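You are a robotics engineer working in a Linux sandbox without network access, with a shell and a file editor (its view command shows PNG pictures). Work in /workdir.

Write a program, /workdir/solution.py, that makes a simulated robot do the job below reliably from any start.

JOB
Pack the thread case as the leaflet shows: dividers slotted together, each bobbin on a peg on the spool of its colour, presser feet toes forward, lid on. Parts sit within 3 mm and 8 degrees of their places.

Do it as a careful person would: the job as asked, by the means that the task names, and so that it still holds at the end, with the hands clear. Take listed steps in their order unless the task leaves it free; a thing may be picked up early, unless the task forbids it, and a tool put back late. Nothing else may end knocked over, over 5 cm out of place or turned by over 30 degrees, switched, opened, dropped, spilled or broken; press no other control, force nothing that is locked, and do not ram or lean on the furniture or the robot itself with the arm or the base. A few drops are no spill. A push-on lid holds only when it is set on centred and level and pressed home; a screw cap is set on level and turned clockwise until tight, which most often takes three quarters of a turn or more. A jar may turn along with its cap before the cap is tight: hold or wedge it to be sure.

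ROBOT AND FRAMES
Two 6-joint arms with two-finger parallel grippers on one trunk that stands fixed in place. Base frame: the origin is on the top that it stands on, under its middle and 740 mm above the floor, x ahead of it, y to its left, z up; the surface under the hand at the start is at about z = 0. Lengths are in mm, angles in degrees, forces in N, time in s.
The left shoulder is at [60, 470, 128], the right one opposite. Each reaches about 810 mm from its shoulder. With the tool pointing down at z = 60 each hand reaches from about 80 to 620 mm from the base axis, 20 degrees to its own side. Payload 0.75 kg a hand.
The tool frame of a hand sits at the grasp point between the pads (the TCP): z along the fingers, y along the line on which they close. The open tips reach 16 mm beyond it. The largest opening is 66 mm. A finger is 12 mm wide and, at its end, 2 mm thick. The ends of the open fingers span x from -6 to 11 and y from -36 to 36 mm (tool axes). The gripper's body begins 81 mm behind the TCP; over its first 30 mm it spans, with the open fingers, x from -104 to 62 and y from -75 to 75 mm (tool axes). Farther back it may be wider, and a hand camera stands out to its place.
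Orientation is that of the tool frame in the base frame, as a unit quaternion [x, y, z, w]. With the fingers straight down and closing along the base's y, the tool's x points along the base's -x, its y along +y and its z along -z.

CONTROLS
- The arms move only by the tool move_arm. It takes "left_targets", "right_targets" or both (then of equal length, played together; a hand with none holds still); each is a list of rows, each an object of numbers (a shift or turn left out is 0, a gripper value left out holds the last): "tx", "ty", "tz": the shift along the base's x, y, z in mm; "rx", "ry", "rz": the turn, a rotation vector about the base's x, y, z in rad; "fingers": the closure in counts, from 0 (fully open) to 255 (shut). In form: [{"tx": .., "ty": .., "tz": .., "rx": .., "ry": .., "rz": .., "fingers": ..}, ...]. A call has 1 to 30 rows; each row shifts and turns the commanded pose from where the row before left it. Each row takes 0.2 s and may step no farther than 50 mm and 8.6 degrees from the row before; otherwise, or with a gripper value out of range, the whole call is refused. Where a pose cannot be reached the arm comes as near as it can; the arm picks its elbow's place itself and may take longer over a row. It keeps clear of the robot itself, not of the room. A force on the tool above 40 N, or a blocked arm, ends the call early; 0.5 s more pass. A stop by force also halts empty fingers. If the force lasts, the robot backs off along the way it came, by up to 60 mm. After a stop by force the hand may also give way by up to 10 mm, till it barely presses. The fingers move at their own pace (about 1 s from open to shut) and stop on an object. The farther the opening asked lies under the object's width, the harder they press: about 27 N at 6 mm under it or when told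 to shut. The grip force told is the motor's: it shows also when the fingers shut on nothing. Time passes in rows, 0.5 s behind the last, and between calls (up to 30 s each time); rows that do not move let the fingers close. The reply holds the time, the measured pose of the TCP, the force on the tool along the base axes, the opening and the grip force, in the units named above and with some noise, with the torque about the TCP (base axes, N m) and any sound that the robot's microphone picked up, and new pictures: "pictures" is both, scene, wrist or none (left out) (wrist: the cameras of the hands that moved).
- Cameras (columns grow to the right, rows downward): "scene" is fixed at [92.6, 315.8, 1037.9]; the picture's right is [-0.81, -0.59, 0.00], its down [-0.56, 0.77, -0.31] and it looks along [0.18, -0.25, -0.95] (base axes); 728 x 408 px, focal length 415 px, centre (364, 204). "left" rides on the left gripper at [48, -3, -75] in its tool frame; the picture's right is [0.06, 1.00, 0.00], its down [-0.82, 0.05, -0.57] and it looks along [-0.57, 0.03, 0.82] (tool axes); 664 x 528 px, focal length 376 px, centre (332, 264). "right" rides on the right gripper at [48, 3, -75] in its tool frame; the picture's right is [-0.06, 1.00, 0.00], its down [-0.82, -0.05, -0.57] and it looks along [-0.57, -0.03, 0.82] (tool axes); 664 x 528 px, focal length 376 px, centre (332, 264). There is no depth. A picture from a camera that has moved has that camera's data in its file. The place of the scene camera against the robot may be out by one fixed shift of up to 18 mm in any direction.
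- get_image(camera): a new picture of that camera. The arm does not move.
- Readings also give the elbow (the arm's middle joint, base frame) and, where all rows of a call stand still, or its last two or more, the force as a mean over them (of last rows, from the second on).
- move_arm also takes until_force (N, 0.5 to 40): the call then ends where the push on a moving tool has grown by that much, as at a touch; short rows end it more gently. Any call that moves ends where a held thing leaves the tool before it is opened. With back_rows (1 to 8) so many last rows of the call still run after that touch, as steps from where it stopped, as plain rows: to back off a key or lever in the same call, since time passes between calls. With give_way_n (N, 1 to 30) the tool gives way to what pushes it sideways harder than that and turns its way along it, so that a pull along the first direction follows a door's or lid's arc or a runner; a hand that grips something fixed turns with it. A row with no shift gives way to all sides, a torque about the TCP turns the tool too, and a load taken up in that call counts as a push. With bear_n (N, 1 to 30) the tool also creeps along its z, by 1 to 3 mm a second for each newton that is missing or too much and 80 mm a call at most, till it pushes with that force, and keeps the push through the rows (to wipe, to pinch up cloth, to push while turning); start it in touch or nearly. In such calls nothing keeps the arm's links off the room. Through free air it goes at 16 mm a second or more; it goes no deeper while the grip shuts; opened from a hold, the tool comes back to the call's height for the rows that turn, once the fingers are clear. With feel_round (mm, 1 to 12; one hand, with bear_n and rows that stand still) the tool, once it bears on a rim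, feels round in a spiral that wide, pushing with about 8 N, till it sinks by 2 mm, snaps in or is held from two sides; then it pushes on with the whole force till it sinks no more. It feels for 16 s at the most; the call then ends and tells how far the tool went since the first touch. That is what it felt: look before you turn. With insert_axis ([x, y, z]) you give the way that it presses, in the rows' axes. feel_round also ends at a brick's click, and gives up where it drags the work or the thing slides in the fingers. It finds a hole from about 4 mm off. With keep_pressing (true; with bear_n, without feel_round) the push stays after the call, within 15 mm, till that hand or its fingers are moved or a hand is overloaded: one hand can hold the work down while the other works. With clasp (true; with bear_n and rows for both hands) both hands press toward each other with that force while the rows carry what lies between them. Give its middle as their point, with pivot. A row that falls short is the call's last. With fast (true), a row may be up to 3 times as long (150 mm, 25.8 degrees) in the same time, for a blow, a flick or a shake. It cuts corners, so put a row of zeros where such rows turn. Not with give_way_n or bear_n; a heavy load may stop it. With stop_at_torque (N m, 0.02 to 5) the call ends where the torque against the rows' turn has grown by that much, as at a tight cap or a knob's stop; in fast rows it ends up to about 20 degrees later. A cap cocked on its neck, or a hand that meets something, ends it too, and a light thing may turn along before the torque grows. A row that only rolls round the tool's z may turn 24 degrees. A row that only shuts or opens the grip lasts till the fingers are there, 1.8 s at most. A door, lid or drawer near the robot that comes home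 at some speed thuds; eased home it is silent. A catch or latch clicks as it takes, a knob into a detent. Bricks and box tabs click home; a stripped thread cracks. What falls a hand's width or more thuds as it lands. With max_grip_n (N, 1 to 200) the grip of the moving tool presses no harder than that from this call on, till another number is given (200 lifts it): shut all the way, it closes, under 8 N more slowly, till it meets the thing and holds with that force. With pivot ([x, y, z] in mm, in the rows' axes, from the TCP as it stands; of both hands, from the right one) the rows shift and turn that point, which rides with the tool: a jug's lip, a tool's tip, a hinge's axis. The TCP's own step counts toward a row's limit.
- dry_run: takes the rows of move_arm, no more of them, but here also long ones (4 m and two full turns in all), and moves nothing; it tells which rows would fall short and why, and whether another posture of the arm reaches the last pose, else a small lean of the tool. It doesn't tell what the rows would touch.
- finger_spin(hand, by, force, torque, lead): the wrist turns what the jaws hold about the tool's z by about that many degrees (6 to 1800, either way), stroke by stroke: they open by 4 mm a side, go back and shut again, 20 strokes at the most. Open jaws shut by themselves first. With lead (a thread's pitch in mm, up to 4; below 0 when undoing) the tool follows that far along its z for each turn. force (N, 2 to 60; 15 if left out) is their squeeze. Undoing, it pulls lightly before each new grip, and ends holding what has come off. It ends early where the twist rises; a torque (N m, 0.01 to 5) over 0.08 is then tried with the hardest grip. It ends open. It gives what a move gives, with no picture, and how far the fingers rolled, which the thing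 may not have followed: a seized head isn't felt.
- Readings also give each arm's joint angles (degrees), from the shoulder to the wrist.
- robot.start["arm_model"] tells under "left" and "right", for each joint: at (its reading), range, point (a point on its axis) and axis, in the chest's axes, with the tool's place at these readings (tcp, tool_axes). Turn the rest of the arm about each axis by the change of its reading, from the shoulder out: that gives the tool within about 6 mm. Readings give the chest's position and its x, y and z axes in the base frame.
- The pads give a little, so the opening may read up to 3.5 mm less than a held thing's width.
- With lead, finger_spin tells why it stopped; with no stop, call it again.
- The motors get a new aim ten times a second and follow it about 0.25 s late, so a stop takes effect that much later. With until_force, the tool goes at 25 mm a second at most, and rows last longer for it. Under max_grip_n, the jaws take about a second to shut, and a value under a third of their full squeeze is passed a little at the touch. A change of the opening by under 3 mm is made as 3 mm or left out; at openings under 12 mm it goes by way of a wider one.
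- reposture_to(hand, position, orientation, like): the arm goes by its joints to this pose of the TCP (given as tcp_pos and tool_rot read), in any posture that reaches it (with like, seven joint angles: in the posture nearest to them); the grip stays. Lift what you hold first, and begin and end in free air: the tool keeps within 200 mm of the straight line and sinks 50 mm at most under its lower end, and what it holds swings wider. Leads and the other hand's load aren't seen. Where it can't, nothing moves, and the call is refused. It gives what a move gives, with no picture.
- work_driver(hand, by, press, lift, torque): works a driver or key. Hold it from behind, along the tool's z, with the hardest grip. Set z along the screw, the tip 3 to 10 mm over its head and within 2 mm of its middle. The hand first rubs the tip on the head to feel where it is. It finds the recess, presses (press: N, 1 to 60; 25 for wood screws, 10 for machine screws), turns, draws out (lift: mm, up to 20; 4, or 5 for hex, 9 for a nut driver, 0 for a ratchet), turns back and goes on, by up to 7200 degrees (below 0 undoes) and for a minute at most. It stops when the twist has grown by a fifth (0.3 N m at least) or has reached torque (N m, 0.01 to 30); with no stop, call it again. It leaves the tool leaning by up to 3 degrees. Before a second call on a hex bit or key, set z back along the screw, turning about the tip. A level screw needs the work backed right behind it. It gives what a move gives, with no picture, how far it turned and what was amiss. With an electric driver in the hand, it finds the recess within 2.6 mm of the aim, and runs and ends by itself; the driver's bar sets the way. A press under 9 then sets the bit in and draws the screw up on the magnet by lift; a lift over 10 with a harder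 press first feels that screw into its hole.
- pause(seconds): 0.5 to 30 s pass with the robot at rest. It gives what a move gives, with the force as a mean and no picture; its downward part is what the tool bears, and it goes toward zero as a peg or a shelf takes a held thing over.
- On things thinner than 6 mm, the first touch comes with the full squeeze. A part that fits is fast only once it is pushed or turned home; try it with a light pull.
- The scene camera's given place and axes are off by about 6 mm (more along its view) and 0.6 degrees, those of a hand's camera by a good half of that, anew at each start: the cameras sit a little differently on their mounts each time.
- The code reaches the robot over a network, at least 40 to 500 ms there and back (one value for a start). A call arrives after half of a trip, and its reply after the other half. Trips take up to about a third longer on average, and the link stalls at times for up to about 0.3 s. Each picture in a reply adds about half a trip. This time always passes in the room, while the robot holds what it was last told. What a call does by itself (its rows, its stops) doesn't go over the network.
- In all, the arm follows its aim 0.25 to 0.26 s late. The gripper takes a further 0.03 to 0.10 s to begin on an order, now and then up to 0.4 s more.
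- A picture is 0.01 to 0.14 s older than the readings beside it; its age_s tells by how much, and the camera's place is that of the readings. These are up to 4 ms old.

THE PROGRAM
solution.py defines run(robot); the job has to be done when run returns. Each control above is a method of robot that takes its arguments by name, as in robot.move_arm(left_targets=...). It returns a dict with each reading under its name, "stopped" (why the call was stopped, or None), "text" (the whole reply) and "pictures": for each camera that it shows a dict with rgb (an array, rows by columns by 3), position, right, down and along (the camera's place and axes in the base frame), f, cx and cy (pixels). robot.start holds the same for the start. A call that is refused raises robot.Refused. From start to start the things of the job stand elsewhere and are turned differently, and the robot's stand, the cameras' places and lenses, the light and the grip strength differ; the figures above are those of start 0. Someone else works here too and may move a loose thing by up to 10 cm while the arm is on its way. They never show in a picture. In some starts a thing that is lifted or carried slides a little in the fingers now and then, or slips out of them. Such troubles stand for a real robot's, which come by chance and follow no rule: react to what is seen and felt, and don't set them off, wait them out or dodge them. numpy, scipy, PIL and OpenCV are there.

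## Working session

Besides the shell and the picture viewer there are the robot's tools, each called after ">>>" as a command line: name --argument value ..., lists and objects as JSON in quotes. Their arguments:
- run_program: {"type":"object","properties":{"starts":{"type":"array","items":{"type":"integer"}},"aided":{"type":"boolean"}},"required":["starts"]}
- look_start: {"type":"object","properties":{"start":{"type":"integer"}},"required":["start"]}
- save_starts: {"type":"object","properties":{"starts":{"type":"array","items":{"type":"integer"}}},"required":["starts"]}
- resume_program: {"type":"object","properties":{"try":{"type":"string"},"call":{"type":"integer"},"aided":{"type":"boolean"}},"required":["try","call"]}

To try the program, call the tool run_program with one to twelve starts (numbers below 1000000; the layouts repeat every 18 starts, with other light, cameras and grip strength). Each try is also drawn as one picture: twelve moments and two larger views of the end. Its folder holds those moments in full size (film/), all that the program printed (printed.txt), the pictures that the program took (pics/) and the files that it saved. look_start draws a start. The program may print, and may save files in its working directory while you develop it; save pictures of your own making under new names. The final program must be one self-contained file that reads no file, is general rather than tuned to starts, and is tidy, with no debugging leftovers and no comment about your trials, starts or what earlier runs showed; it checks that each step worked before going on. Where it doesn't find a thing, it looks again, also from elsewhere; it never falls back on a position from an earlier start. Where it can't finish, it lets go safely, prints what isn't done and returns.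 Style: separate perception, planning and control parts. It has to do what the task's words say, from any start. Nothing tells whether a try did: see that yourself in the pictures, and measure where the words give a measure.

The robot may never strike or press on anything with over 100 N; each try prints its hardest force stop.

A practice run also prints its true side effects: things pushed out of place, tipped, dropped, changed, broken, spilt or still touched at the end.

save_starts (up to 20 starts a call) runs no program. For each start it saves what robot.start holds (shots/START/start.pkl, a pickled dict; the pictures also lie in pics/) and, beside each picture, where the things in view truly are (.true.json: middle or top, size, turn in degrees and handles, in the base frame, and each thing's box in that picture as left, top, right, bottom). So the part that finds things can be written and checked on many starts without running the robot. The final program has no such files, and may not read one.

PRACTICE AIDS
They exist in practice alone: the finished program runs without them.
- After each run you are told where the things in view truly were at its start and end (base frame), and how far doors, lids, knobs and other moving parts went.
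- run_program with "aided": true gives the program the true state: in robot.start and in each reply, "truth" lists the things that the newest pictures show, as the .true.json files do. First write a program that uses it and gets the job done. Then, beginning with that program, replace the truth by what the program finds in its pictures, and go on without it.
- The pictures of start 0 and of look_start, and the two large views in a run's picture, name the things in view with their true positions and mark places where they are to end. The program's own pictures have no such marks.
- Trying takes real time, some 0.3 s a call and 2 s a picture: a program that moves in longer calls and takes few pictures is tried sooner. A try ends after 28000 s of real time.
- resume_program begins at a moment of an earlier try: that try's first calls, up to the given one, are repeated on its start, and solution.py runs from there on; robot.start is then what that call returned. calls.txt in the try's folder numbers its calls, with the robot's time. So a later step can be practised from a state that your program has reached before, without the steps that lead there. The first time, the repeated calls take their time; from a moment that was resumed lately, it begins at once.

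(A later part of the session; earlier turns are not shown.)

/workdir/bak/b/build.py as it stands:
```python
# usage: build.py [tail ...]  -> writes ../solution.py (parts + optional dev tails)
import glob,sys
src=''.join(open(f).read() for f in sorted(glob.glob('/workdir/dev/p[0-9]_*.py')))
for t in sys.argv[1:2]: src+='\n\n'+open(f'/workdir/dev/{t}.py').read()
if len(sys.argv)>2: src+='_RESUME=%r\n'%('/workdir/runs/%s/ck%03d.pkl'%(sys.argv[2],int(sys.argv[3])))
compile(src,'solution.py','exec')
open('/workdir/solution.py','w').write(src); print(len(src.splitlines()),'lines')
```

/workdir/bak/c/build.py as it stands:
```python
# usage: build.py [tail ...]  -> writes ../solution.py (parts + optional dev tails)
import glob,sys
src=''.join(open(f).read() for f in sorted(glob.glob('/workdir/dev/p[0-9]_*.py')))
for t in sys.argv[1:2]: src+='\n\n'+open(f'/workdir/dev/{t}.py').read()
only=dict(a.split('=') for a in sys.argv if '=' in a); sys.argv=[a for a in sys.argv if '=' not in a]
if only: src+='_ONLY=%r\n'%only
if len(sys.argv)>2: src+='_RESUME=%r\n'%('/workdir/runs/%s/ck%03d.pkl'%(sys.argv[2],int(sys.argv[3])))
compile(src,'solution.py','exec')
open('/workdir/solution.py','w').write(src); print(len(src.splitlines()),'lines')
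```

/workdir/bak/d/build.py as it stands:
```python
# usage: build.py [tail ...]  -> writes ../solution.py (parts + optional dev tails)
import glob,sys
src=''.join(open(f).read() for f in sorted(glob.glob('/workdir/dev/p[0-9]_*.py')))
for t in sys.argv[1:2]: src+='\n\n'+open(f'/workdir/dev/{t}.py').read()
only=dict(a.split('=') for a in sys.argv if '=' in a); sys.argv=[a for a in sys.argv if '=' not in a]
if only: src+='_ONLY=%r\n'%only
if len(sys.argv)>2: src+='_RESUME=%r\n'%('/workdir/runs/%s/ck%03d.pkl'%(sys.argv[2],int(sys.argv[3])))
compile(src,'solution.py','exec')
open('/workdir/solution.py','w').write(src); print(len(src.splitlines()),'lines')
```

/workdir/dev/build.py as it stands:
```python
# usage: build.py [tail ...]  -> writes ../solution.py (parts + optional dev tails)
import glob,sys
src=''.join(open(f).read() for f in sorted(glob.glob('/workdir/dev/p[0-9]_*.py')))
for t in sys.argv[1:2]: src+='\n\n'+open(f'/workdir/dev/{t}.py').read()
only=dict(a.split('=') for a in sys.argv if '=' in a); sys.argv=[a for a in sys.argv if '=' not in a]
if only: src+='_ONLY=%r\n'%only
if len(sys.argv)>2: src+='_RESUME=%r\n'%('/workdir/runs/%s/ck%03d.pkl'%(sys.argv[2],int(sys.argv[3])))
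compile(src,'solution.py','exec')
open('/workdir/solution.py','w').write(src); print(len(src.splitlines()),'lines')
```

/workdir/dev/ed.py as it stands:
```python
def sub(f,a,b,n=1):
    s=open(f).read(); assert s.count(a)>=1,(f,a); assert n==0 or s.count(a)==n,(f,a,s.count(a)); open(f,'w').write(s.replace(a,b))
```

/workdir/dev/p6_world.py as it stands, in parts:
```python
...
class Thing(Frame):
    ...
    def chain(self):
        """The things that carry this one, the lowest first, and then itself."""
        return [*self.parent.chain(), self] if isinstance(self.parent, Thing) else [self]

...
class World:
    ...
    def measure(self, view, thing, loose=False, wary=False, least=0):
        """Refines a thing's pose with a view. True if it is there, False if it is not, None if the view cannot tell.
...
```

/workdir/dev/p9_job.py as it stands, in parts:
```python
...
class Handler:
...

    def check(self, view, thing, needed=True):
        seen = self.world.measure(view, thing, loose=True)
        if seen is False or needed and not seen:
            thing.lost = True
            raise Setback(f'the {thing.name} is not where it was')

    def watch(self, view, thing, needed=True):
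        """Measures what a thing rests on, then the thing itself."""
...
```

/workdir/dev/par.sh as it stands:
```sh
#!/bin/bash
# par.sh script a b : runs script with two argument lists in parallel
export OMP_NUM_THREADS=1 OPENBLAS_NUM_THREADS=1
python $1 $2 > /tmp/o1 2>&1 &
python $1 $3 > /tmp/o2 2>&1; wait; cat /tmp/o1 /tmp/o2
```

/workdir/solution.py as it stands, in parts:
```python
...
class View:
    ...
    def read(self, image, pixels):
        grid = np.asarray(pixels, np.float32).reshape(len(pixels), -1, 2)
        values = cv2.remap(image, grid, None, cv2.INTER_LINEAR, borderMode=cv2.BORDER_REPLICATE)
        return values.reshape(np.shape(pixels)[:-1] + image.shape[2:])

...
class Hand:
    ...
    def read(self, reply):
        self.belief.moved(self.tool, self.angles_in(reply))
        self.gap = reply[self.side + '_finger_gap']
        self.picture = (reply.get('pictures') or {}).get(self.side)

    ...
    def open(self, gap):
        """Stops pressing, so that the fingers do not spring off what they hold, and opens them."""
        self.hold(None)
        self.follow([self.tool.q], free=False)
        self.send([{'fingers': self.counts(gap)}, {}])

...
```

```bash
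cd /workdir/dev; ./lg sim_3_2_m 358 405 | cut -c1-120 | head -70; sed -n '195,398p' p6_world.py
```

```text
359 g miss [-.2 .5 -.5] F [0 0 0]
359 picked gap 10.0 [.4 0 -.3 0 0 0]
360 SIM moved case
361 m white foot .66 .89 w16 [-.1 -.1 .2 -.1 .1 -.2]
361 m case None .42 -.10 w1 SHIFT .14/202>.42/209 
361 m foot block False .16 -.34 w12 SHIFT 08/235>.16/212 
361 !! the foot block is not where it was
363 g miss [-.4 0 0] F [0 0 0]
364 find foot block 1 .31 [(.31, 316, 161, 90), (.28, 377, 12, 90), (.25, 396, 11, 180)]
365 find foot block 1 00 [(.33, 344, 178, 0), (.18, 351, 172, 90)]
365 find foot block 1 .31 [(.31, 377, 12, 90), (.25, 456, -7, 180), (.16, 442, -27, 90)]
366 find foot block 1 00 [(.4, 379, 9, 90), (.35, 379, 8, 90), (.22, 385, 9, 0)]
366 find foot block 1 .49 [(.49, 379, 10, 90), (.49, 379, 10, 90), (.28, 441, 97, 90)]
367 find foot block 1 00 [(.39, 381, 9, 90), (.38, 381, 9, 90)]
369 find foot block 2 .41 [(.41, 381, 8, 90), (.33, 381, 9, 90)]
370 find foot block 1 00 [(.25, 381, 8, 90), (.25, 381, 8, 90), (.13, 428, 45, 90)]
370 find foot block 2 .37 [(.37, 381, 8, 90), (.35, 381, 9, 90)]
371 find foot block 1 .57 [(.57, 393, 48, 0), (.37, 382, 7, 90), (.36, 382, 7, 90)]
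372 m white foot .62 .90 w16 [0 0 0 0 0 0]
372 m case .57 .41 w1 SHIFT .20/190>.57/219 [-2.8 8.7 2.2 -.2 .3 -6.1]
372 m foot block False .26 -.45 w6 
372 !! the foot block is not where it was
374 g miss [.7 .4 .8] F [0 0 0]
375 find foot block 1 .39 [(.39, 400, 21, 0), (.35, 399, 20, 0)]
376 find foot block 1 00 [(.47, 411, 56, 0), (.43, 398, 21, 0), (.43, 398, 21, 0)]
376 find foot block 1 .41 [(.41, 400, 22, 0), (.41, 401, 21, 0), (.38, 399, 23, 0)]
377 find foot block 1 00 [(.37, 405, 28, 0), (.36, 405, 28, 0), (.34, 397, 20, 0)]
377 find foot block 1 .52 [(.52, 398, 23, 0), (.5, 398, 23, 0), (.32, 399, 60, 90)]
378 find foot block 1 00 []
380 find foot block 2 .31 [(.31, 319, 178, 90), (.28, 398, 32, 0), (.28, 341, 176, 180)]
381 find foot block 1 00 [(.25, 349, 166, 90)]
381 find foot block 2 00 [(.22, 421, 195, 90)]
385 find foot block 6 00 []
390 find foot block 10 .41 [(.41, 327, 54, 180)]
391 find foot block 1 00 [(.49, 322, 75, 180), (.28, 319, -11, 90), (.27, 298, 72, 90)]
391 find foot block 10 00 []
395 find foot block 13 00 []
399 find foot block 16 00 []
399 !! the foot block is not to be found
401 find foot block 1 .35 [(.35, 319, 177, 90), (.32, 341, 174, 180), (.32, 318, 184, 90)]
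402 find foot block 1 .59 [(.59, 348, 182, 180), (.5, 350, 204, 90), (.44, 347, 185, 0)]
402 !! the white foot cannot be set down as it is held
403 !! the white foot cannot be set down as it is held
405 m white foot .84 1.09 w16 [0 0 0 0 0 0]
        """Of the frames that a symmetric part can be given, takes the one that lines up with its place."""
        if not self.load_of(thing):
            self.belief.turn(thing, max(thing.kind.turns,
                                        key=lambda turn: np.trace(inverse(thing.place.local) @ thing.local @ turn)))

    # -- views ----------------------------------------------------------------

    def table_in(self, view):
        return inverse(view.camera.pose) @ self.table.pose

    def balanced(self, view):
        table = self.table_in(view)
        pixels = np.argwhere(view.free[::BALANCE_GRID, ::BALANCE_GRID])[:, ::-1] * float(BALANCE_GRID)
        eye, rays = inverse(table)[:3, 3], view.rays(pixels) @ table[:3, :3]
        x, y, _ = (eye + rays * eye[2] / np.maximum(-rays[:, 2:], 1e-3)).T
        pixels = pixels[(x > AREA[0][0]) & (x < AREA[0][1]) & (np.abs(y) < 560)]
        if len(pixels) > 20:
            balance(view, self.bodies(view.camera), table[:3, 2], pixels)
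        return view

    def hand_view(self, hand):
        """The hand's newest picture. The first ones also tell how the camera sits, by the fingers in them."""
        view = View(hand.picture, hand.camera)
        if self.finger_fits[hand] < 4 and hand.gap > 60:
            self.finger_fits[hand] += 1
            fit = fit_edges(view, lambda t: finger_edges(hand.gap), *self.belief.guess(hand.camera, hand.tool))
            self.belief.observe(hand.camera, hand.tool, fit)
        hide_fingers(view, hand.camera.local, hand.gap)
        return self.balanced(view)

    def overhead_view(self, picture):
        if self.overhead is None:
            axes = Rotation.from_matrix(np.array([picture['right'], picture['down'], picture['along']]).T).as_matrix()
            self.overhead = self.belief.add(Frame(None, pose(picture['position'], axes)), (9, 9, 12, 0.5, 0.5, 0.5))
        view = View(picture, self.overhead)
        for hand in self.hands:
            tool, joints, _ = hand.linkage.frames(hand.tool.q)
            chain = apply(inverse(self.overhead.pose), [*joints[1:4], apply(tool, (-10, 0, -100)), tool[:3, 3]])
            for a, b, width in zip(chain, chain[1:], (130, 110, 130, 120)):
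                ends = np.round(view.project(np.array([a, b]))).astype(int)
                cv2.line(view.free, *map(tuple, ends.tolist()), 0, int(width * view.f / a[2]))
        return self.balanced(view)

    def kept(self, view):
        """Gives a view a frame of its own, so that it stays true when the hand moves on."""
        view.camera = self.belief.add(Frame(view.camera, np.eye(4)), np.zeros(6))
        self.belief.attach(view.camera, None)
        return view

    def discard(self, views):
        for view in views:
            if view.camera is not self.overhead:
                self.belief.remove(view.camera)

    # -- measuring ------------------------------------------------------------

    def measure(self, view, thing, loose=False, wary=False, least=0):
        """Refines a thing's pose with a view. True if it is there, False if it is not, None if the view cannot tell.

        A loose thing may have shifted since it was last seen; if wary, such a shift is not followed and gives False.
        """
        probe = Probe(self, view, thing)
        if not probe.in_view():
            return None
        near = probe.nearest()
        fit = loose and near and probe.shifted(near) or near
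        shifted = fit is not near
        match, weight = probe.colours(fit.pose if fit else probe.guess)
        if probe.off_colour():
            match = max(match, 0.05)
        least = max(least, np.clip(probe.doubt / 12, 0.2, 0.55) + (0.15 if shifted else -0.2 * thing.seated()))
        if fit and thing.kind is CASE and (fit.match < 0.13 or match + fit.match < 0.28):
            return False
        if not fit or fit.match < 0.13 or match + fit.match < least:
            return False if weight > (6 if thing.seated() else 2) else None
        if shifted and wary or loose and probe.outdone(fit, match):
            return False
        if shifted:
            self.belief.loosen(thing, *thing.slack())
        self.belief.observe(view.camera, thing, fit)
        return True

    def face_case(self, case, views):
        """Turns the case's frame so that its label is in front. Gives how clearly the views tell."""
        along = np.r_[np.linspace(-30, 30, 20), np.linspace(-90, -45, 10), np.linspace(45, 90, 10)]
        strip, evidence = np.c_[along, np.full(40, -69), np.full(40, 12)], 0
        for view, side in itertools.product(views, (1, -1)):
            t = inverse(view.camera.pose) @ case.pose @ standing(0, 0, 0, 90 - 90 * side)
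            seen = apply(t, strip)
            shown = view.shows(seen) & (cast_all(self.bodies(view.camera, case), seen / seen[:, 2:])[0] > seen[:, 2])
            height = 16 * view.f / seen[10, 2] * (t[:3, 1] @ unit(seen[10]))
            if shown[:20].sum() > 8 and shown[20:].sum() > 4 and height > 3:
                light = view.tones(seen)[:, 2]
                contrast = np.median(light[:20][shown[:20]]) - np.median(light[20:][shown[20:]])
                evidence += side * np.clip(contrast / 0.3 - 1, -1, 1) * (height - 3)
        if evidence < 0:
            self.belief.turn(case, standing(0, 0, 0, 180))
        return abs(evidence)

    # -- searching ------------------------------------------------------------

    def support(self, xy):
        """What lies under a point of the table, and the height of its top there."""
        best = self.table, 0.0
        for thing in self.known():
            if thing.kind in (CASE, RACK, BOBBIN_STRIP, PEG_STRIP):
                t = inverse(thing.pose) @ self.table.pose
                height = 200 - thing.kind.shape.cast(apply(t, (*xy, 200)), -t[None, :3, 2])[0][0]
                best = (thing, height) if height > best[1] else best
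        return best

    def vacant(self, points, kind):
        """Which points over the table are not taken by a known thing; a small part may be in the case or under the glass."""
        free = np.ones(points.shape[:-1], bool)
        for thing in self.known():
            shape = thing.kind.shape
            if thing.rides_on_table() and (thing.kind not in (CASE, LID) or kind.long):
                local = apply(inverse(thing.pose) @ self.table.pose, np.insert(points[..., :2], 2, 10, -1))
                low, high = shape.hull.min(0) - (2, 2, 90), shape.hull.max(0) + (2, 2, 90)
                inside = ((local > low) & (local < high)).all(-1)
                if tilt_of(thing.pose) > 30:
                    inside &= np.linalg.norm(local - shape.middle, axis=-1) < shape.radius
                elif shape.round:
                    inside &= np.linalg.norm(local[..., :2], axis=-1) < high[0]
                free &= ~inside
        for other, spot in self.false_leads:
            free &= (other is not kind) | (np.linalg.norm(points[..., :2] - spot, axis=-1) > 15)
        return free

    def seats_for(self, thing):
        """The empty seats of the holders that take a thing, with the one it was last in and the one it belongs in."""
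        seats = [(holder, seat) for holder in self.things for holder_kind, poses, kinds in SEATS
                 if holder.kind is holder_kind and thing.kind in kinds for seat in poses]
        seats += [(at.parent, at.local) for at in (thing, thing.place) if at and thing.handled]
        return [(holder, seat) for holder, seat in seats if holder in self.known()
                and not any(other.parent is holder and np.abs(other.local - seat).max() < 9 for other in self.known())]

    def sightings(self, thing, views, rests, load, near):
        """Where a thing may be, in a seat or on the table in one of some rests."""
        views, others, found = [(view, self.table_in(view)) for view in views], self.bodies(self.table), []
        kind = thing.kind
        group = [(kind.shape, np.eye(4)), *load]

        def close(points):
            return near is None or np.linalg.norm(points[..., :2] - near, axis=-1) < kind.shape.radius + 15

        for holder, seat in self.seats_for(thing):
            t = inverse(self.table.pose) @ holder.pose @ seat
            if close(t[:3, 3]):
                found.append((holder, sight(views, group, t, 7 * kind.shape.round, [0], others), np.eye(4)))
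                found[-1][1].score += 0.12 * (thing.seated() and holder is thing.parent)
        solid, clear = ([body for body in others if (body[0] is CASE.shape) == hollow] for hollow in (False, True))
        leads = spots(views, kind.mark, 20 if near is None else 4,
                      lambda points: self.vacant(points, kind) & close(points), solid, clear)
        for rank, xy in enumerate(leads):
            if any(match.score > 1 - 0.06 * rank for _, match, _ in found if match.score > 0.4):
                break
            parent, height = self.support(xy)
            for rest in rests:
                period = 360 if load or tilt_of(rest) > 1 else 1 if kind.shape.round else 360 / len(kind.turns)
                match = sight(views, [(shape, rest @ t) for shape, t in group], standing(*xy, height),
                              0.4 * kind.mark.radius + 2, np.arange(0, period, 20), others)
                if self.vacant(apply(match.pose @ rest, kind.shape.middle), kind):
                    found.append((parent, match, rest))
        found = sorted(found, key=lambda each: -each[1].score)[:8]
        return [Sighting(match.score + outline_match(match, kind.shape, rest, others) - 0.08 * (tilt_of(rest) > 1),
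                         parent, match.pose @ rest)
                for parent, match, rest in found if match.score > 0.05]

    def adopt(self, thing, sighting, views):
        """Takes a sighting for true and refines it with the views, the nearest first."""
        views = sorted(views, key=lambda view: np.linalg.norm(view.camera.pose[:3, 3] - sighting.pose[:3, 3]))
        unsure = np.sqrt(np.trace(self.belief.guess(None, views[0].camera)[1][:3, :3])) > 12
        local = inverse(sighting.parent.pose) @ self.table.pose @ sighting.pose
        self.set(thing, sighting.parent, local, 20 if unsure else 2.5 + thing.kind.shape.radius / 40, 4)
        for view in views[:8]:
            self.measure(view, thing)

    def find(self, thing, views, least=LIKELY, near=None, last_seen=None):
        """Looks for a lost thing, anywhere or only near a spot. Gives how well it matched, or 0 if it stays lost.

        Far from where it was last seen, it has to match better.
        """
        kind, loads = thing.kind, [self.load_of(thing)] if thing in self.things else thing.kind.loads
        found = [sighting for load in loads for sighting in self.sightings(thing, views, kind.rests[:1], load, near)]
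        if len(kind.rests) > 1 and all(sighting.score < self.SURE + 0.15 for sighting in found):
            found += self.sightings(thing, views, kind.rests[1:], [], near)
        for sighting in found if last_seen is not None else []:
            sighting.score -= np.clip((np.linalg.norm(sighting.pose[:3, 3] - last_seen) - 130) / 600, 0, 0.25)
        best = max(found, key=lambda sighting: sighting.score, default=None)
        if best is None or best.score < least:
            return 0
        self.adopt(thing, best, views)
        return best.score

    def find_leaflet(self, leaflet, views):
        """The board stands beyond the things, before the wall, and faces the robot."""
        t = standing(540, 0, 0, -90)
        for span, ticks, turn in ((180, 25, 0), (12, 5, 3), (6, 5, 2), (3, 3, 1), (1.5, 3, 0.5)):
            poses = t @ planar_steps(span, ticks, turn)
            t = poses[np.argmax(sum(print_match(view, self.table_in(view) @ poses) for view in views))]
        self.set(leaflet, self.table, t, 0.1, 0.1)
        for thing in self.surroundings:
            self.set(thing, leaflet, np.eye(4), 0.1, 0.1)
```

```bash
cd /workdir/dev; sed -n '1,194p' p6_world.py; grep -n "def chain" -A8 p4_belief.py
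```

```text
# ============================================================================
# Perception: the things on the table
# ============================================================================

class Thing(Frame):
    """A part, holder or fixture. Its parent is the table, the thing that carries it, or a tool."""

    def __init__(self, name, kind):
        self.name, self.kind, self.parent, self.local = name, kind, None, None
        self.lost, self.elusive, self.handled, self.place = True, False, False, None

    def chain(self):
        """The things that carry this one, the lowest first, and then itself."""
        return [*self.parent.chain(), self] if isinstance(self.parent, Thing) else [self]

    def rides_on(self, other):
        return other in self.chain()

    def rides_on_table(self):
        return not isinstance(self.chain()[0].parent, Tool)

    def seated(self):
        """Whether the thing stands in its place, more or less."""
        return bool(self.place) and self.parent is self.place.parent and tilt_of(self.local) < 10 \
            and np.linalg.norm((self.local - self.place.local)[:3, 3]) < (4 if self.kind.captive else 12)

    def ideal(self):
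        """The pose that the thing would have if it and all that carries it were exactly in place."""
        return self.place.parent.ideal() @ self.place.local if self.place else self.pose

    def cover(self):
        """What of the thing hides others. The glass of the lid, once that has been lifted, is looked through."""
        return self.kind.mark if self.handled else self.kind.shape

    def level(self):
        """A frame with upright axes at the thing's middle, in the thing's own frame."""
        return pose(self.kind.shape.middle, self.pose[:3, :3].T)

    def slack(self):
        """How the thing may have shifted unseen: a doubt, and the pose in the thing that it is about."""
        turn = min(300 / self.kind.shape.radius, 9)
        if isinstance(self.parent, Tool):
            return (2.5, 0.3, 3.5, 1, turn + 3, 1), inverse(self.local) @ pose(BITE)
        if self.seated() and self.kind is LID:
            return (3, 3, 2, 1.5, 1.5, 1.5), self.level()
        tightness = 12 if self.seated() and self.kind.captive else 2 if isinstance(self.parent, Thing) else 1
        return np.array([6, 6, 0.2, 0.2, 0.2, turn]) / tightness, self.level()


class Sighting:
    """Where a thing may be: how well it matches there, what it rests on, and its pose on the table."""

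    def __init__(self, score, parent, t):
        self.score, self.parent, self.pose = score, parent, t


class Probe:
    """Compares one view with one thing, at poses in the camera's frame."""

    def __init__(self, world, view, thing):
        self.world, self.view, self.thing, self.shape = world, view, thing, thing.kind.shape
        self.up, self.others = world.table_in(view)[:3, 2], world.bodies(view.camera, thing)
        self.guess, self.cov = world.belief.guess(view.camera, thing)
        self.doubt = np.sqrt(np.trace(self.cov[:3, :3]) / 2)
        self.slack, self.about = thing.slack()

    def in_view(self):
        return self.view.shows(apply(self.guess, self.thing.kind.skin)).mean() >= np.clip((self.doubt - 2) / 8, 0.02, 0.6)

    def fitted(self, start, loose=False):
        spread = carry_step(self.about) * self.slack * loose
        return fit_edges(self.view, lambda t: visible_edges(self.view, self.shape, t, self.others, self.up),
                         start, 2 * self.cov + spread @ spread.T)

    def colours(self, t):
        return Stencil(self.view, [(self.shape, np.eye(4))], t, self.up, self.others, 900).scores(t[None])[:, 0]

    def off_colour(self):
        """Whether the thing may look quite unlike itself: in the fingers' shadow, behind the glass, or as gold in a glare."""
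        return not self.thing.rides_on_table() or any(other.kind is LID and other.handled for other in self.world.things) \
            or self.thing.kind is FEET['gold'] and unit(self.guess[:3, 3]) @ self.up < -0.9

    def slid(self, reach, yaws):
        """The pose, within a reach on the table, at which the colours of the thing and its load match best."""
        world, table = self.world, self.world.table_in(self.view)
        now = inverse(world.table.pose) @ self.thing.pose
        footing = standing(*now[:2, 3])
        group = [(body, inverse(footing) @ now @ t) for body, t in [(self.shape, np.eye(4))] + world.load_of(self.thing)]
        held = [(other.cover(), inverse(world.table.pose) @ other.pose)
                for other in world.known() if not other.rides_on_table()]
        return table @ slide(self.view, table, group, footing, reach, yaws, held).pose @ group[0][1]

    def nearest(self):
        """The fit where the thing is believed to be. In great doubt, the best of several from where its colours are."""
        if self.doubt < 6 or not self.thing.rides_on_table():
            return self.fitted(self.guess)
        self.guess = self.slid(2.5 * self.doubt, [0])
        fits = [self.fitted(self.guess @ standing(0, 0, 0, yaw)) for yaw in ((0, -4, 4) if self.thing.kind.long else [0])]
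        fits += [self.fitted(fit.pose) for fit in fits if fit and self.thing.kind.long]
        return max(filter(None, fits), key=lambda fit: fit.match, default=None)

    def shifted(self, near):
        """A clearly better fit within the thing's slack, if there is one. A held part may have swung far about the pads."""
        match, weight = self.colours(near.pose)
        if self.thing.seated() and self.thing.kind is not LID and weight < 5:
            return None
        swings = np.multiply((0, -1.2, 1.2, -2.4, 2.4), self.slack[4]) if isinstance(self.thing.parent, Tool) else [0]
        starts = [self.guess @ self.about @ pose(rotation=spin(1, swing)) @ inverse(self.about) for swing in swings]
        best, bar = None, 2 * match + (0.6 if len(swings) > 1 else 0.4)
        for fit in filter(None, (self.fitted(start, True) for start in starts)):
            vote = favour(self.view, self.shape, near.pose, fit.pose, self.up, self.others)
            if vote is not None:
                merit = vote + 3 * np.log(fit.support / near.support) + 2 * self.colours(fit.pose)[0]
                best, bar = (fit, merit) if merit > bar else (best, bar)
        return best

    def outdone(self, fit, match):
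        """Whether a large thing, which partly fits where it was even after a long shift, fits better farther off."""
        if not self.thing.kind.long or self.thing.handled or self.thing.parent is not self.world.table:
            return False
        far = self.fitted(self.slid(110, (-20, 0, 20)), True)
        return bool(far) and far.count > fit.count / 2 and np.abs(apply(far.pose - fit.pose, self.shape.hull)).max() > 8 \
            and far.match > fit.match and far.match + self.colours(far.pose)[0] > fit.match + match + 0.1


class World:
    """Keeps the belief about all things up to date with the pictures."""

    RESTING = (0.15, 0.3, 0.3)
    SURE, CONFIRMED, PASSABLE, LIKELY = 0.72, 0.55, 0.45, 0.3
    PLAIN_LABEL = 12

    def __init__(self, belief, hands):
        self.belief, self.hands, self.things = belief, hands, []
        self.table = belief.add(Frame(None, np.eye(4)), (0.001, 0.001, 1.5, 0.1, 0.1, 0.001))
        self.overhead, self.finger_fits, self.false_leads = None, {hand: 0 for hand in hands}, []
        self.surroundings = [Thing('wall', BACK_WALL), Thing('next workplace', NEXT_WORKPLACE)]
        self.set(Thing('pole', POLE), self.table, standing(-8, 0), 0.1, 0.1)
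        for hand in hands:
            self.set(Thing('arm base', ARM_BASE), self.table, standing(*hand.linkage.shoulder[:2]), 0.1, 0.1)

    # -- the things -----------------------------------------------------------

    def set(self, thing, parent, local, mm, degrees, resting=RESTING):
        """Takes a thing to rest at a pose, with a doubt about its place and heading."""
        thing.parent, thing.local, thing.lost = parent, local, False
        self.belief.put(thing, parent, local, (mm, mm, *resting, degrees), thing.level())
        if thing not in self.things:
            shape = thing.kind.shape
            twins = [other for other in self.things if other.kind.shape.radius == shape.radius]
            thing.scale = twins[0].scale if twins else \
                self.belief.add(Scale((0, 0, 0.8 * shape.height)), [0.3 + 15 / shape.radius])
            self.things.append(thing)

    def known(self):
        lost = [thing for thing in self.things if thing.lost]
        return [thing for thing in self.things if not any(thing.rides_on(other) for other in lost)]

    def load_of(self, thing):
        """What a thing carries, as bodies in its frame."""
        riders = [other for other in self.things if other is not thing and other.rides_on(thing) and not other.lost]
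        return [(other.cover(), inverse(thing.pose) @ other.pose) for other in riders]

    def bodies(self, frame, but=None):
        """Shape and pose in a frame of each thing that can hide another."""
        base = inverse(frame.pose)
        return [(thing.cover(), base @ thing.pose) for thing in self.known() if thing is not but]

    def jostled(self, thing):
        """A thing that was touched may have given way a little, and so may what it rests on."""
        if isinstance(thing, Thing):
            slack, about = thing.slack()
            self.belief.loosen(thing, np.divide(slack, 8 if thing.parent is self.table else 4), about)
            self.jostled(thing.parent)

    def take_up(self, hand, thing, grasp):
        """The pads centre and square a part; along them it stays where it was."""
        bite = pose(BITE)
        off = step_of(inverse(hand.tool.pose @ bite) @ thing.pose @ grasp @ bite) * (1, 0, 1, 0, 1, 0)
        local = bite @ nudge(off) @ inverse(grasp @ bite)
        self.belief.put(thing, hand.tool, local, (0.6, 0.3, 0.6, 0.8, 1.2, 0.8), inverse(local) @ bite)
        hand.hold(thing)
        thing.handled = True

    def set_down(self, thing, parent, seat):
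        """A held part comes to rest near a seat, as far off it as it is now and the seat allows."""
        play = 0.5 if thing.kind.captive and parent is not self.table else 4
        off = apply(inverse(parent.pose) @ thing.pose - seat, thing.kind.sole).mean(0)
        self.set(thing, parent, standing(*np.clip(off[:2], -play, play)) @ seat,
                 min(play, 1), min(2 * play, 2), (0.35, 0.2, 0.2))

    def square_up(self, thing):
```

```bash
cd /workdir/runs; for r in 02[2349]_* 030_*; do grep -v "packed\|pics" $r/printed.txt | sed "s/^[0-9]* //; s/stopped in row.*hand): //; s/; the commanded.*//; s/(the readings.*//; s/\(red\|teal\|purple\|gold\|white\|black\|left arm\|right arm\) //" ; done | sort | uniq -c | sort -rn | head -40; ls -d 02[2349]_* 030_* | wc -l
```

```text
     21 the peg is not to be found
     17 the peg does not go home
     15 the foot does not go home
     13 the long divider does not go home
     11 the short divider does not go home
     10 the stopped: the held thing left the tool
     10 no way to take the foot to its place
      9 the spool is not where it was
      9 the peg is not where it was
      5 the bobbin does not go home
      2 the pin tin does not go home
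      2 the peg could not be put in its place
      1 the stopped: the force on the tool passed its limit at 60 N 
      1 the spool does not go home
      1 the short divider could not be put in its place
      1 the pin tin is not where it was
      1 the lid is not where it was
      1 the foot could not be put in its place
      1 the foot block is not where it was
      1 the does not reach
      1 the case is not where it was
      1 the bobbin does not sit in the fingers as it should
      1 no way to take the peg to its place
      1 Not in place: short divider, short divider, spool, teal spool, purple spool, peg, peg, peg, red bobbin, teal bobbin, purple bobbin, foot block, oil bottle, pin tin, gold foot, white foot, black foot, lid
      1 Not in place: peg, peg, peg, bobbin, teal bobbin, purple bobbin, foot block, oil bottle, pin tin, gold foot, white foot, black foot, lid
      1 Not in place: peg, bobbin, teal bobbin, purple bobbin, foot block, oil bottle, pin tin, gold foot, white foot, black foot, lid
      1 Not in place: foot, black foot, lid
47
```

```bash
cd /workdir/dev; cat > t.py <<'E'
from ed import sub
f='p9_job.py'
sub(f,'''    def check(self, view, thing, needed=True):
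        seen = self.world.measure(view, thing, loose=True)
        if seen is False or needed and not seen:
            thing.lost = True
''','''    def check(self, view, thing, needed=True):
        """Makes sure that a thing is where it was. If a mere carrier is gone, so may be the whole stack."""
        seen = self.world.measure(view, thing, loose=True)
        if seen is False or needed and not seen:
            thing.lost = True
            thing.chain()[0].lost |= not needed
''')
E
python t.py; python build.py x_rec && timeout 570 ./par.sh sim.py 3:2:m 8:2:m | tail -8 | cut -c1-350
```

```text
2683 lines
3:2:m OK 420c 217s 299 moved black foot; 361 moved case; 361 the foot block is not where it was; 419 The thread case is packed.
8:2:m OK 410c 210s 61 moved red spool; 79 the red spool is not where it was; 350 moved lid; 377 moved case; 409 The thread case is packed.
```

```bash
cd /workdir/dev; python build.py; mkdir -p ../bak/j; cp p[0-9]_*.py ../solution.py ../bak/j/; grep -nE "truth|pickle|[^.]open\(|/workdir|TODO|debug" ../solution.py; awk 'length>128' ../solution.py | wc -l; head -40 ../solution.py; python -c "import ast;ast.parse(open('/workdir/solution.py').read())"
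```

```text
2524 lines
1934:    def open(self, gap):
0
"""Packs the thread case as its leaflet shows.

Perception fits models of the parts to the pictures, and keeps one Kalman filter over all poses and the arms' errors.
Planning picks hands, grips and routes on a relief of the table.
Control moves one arm at a time, with a look before and after each step.
"""

import contextlib
import functools
import itertools

import cv2
import numpy as np
from scipy import linalg, ndimage
from scipy.spatial.transform import Rotation


# ============================================================================
# Geometry
# ============================================================================

def spin(axis, degrees):
    """Rotation matrix about coordinate axis 0, 1 or 2."""
    c, s = np.cos(np.radians(degrees)), np.sin(np.radians(degrees))
    i, j = (axis + 1) % 3, (axis + 2) % 3
    m = np.eye(3)
    m[i, i], m[i, j], m[j, i], m[j, j] = c, -s, s, c
    return m


def pose(position=(0, 0, 0), rotation=None):
    t = np.eye(4)
    t[:3, 3] = position
    if rotation is not None:
        t[:3, :3] = rotation
    return t


def standing(x, y, z=0.0, yaw=0.0):
    return pose((x, y, z), spin(2, yaw))
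```

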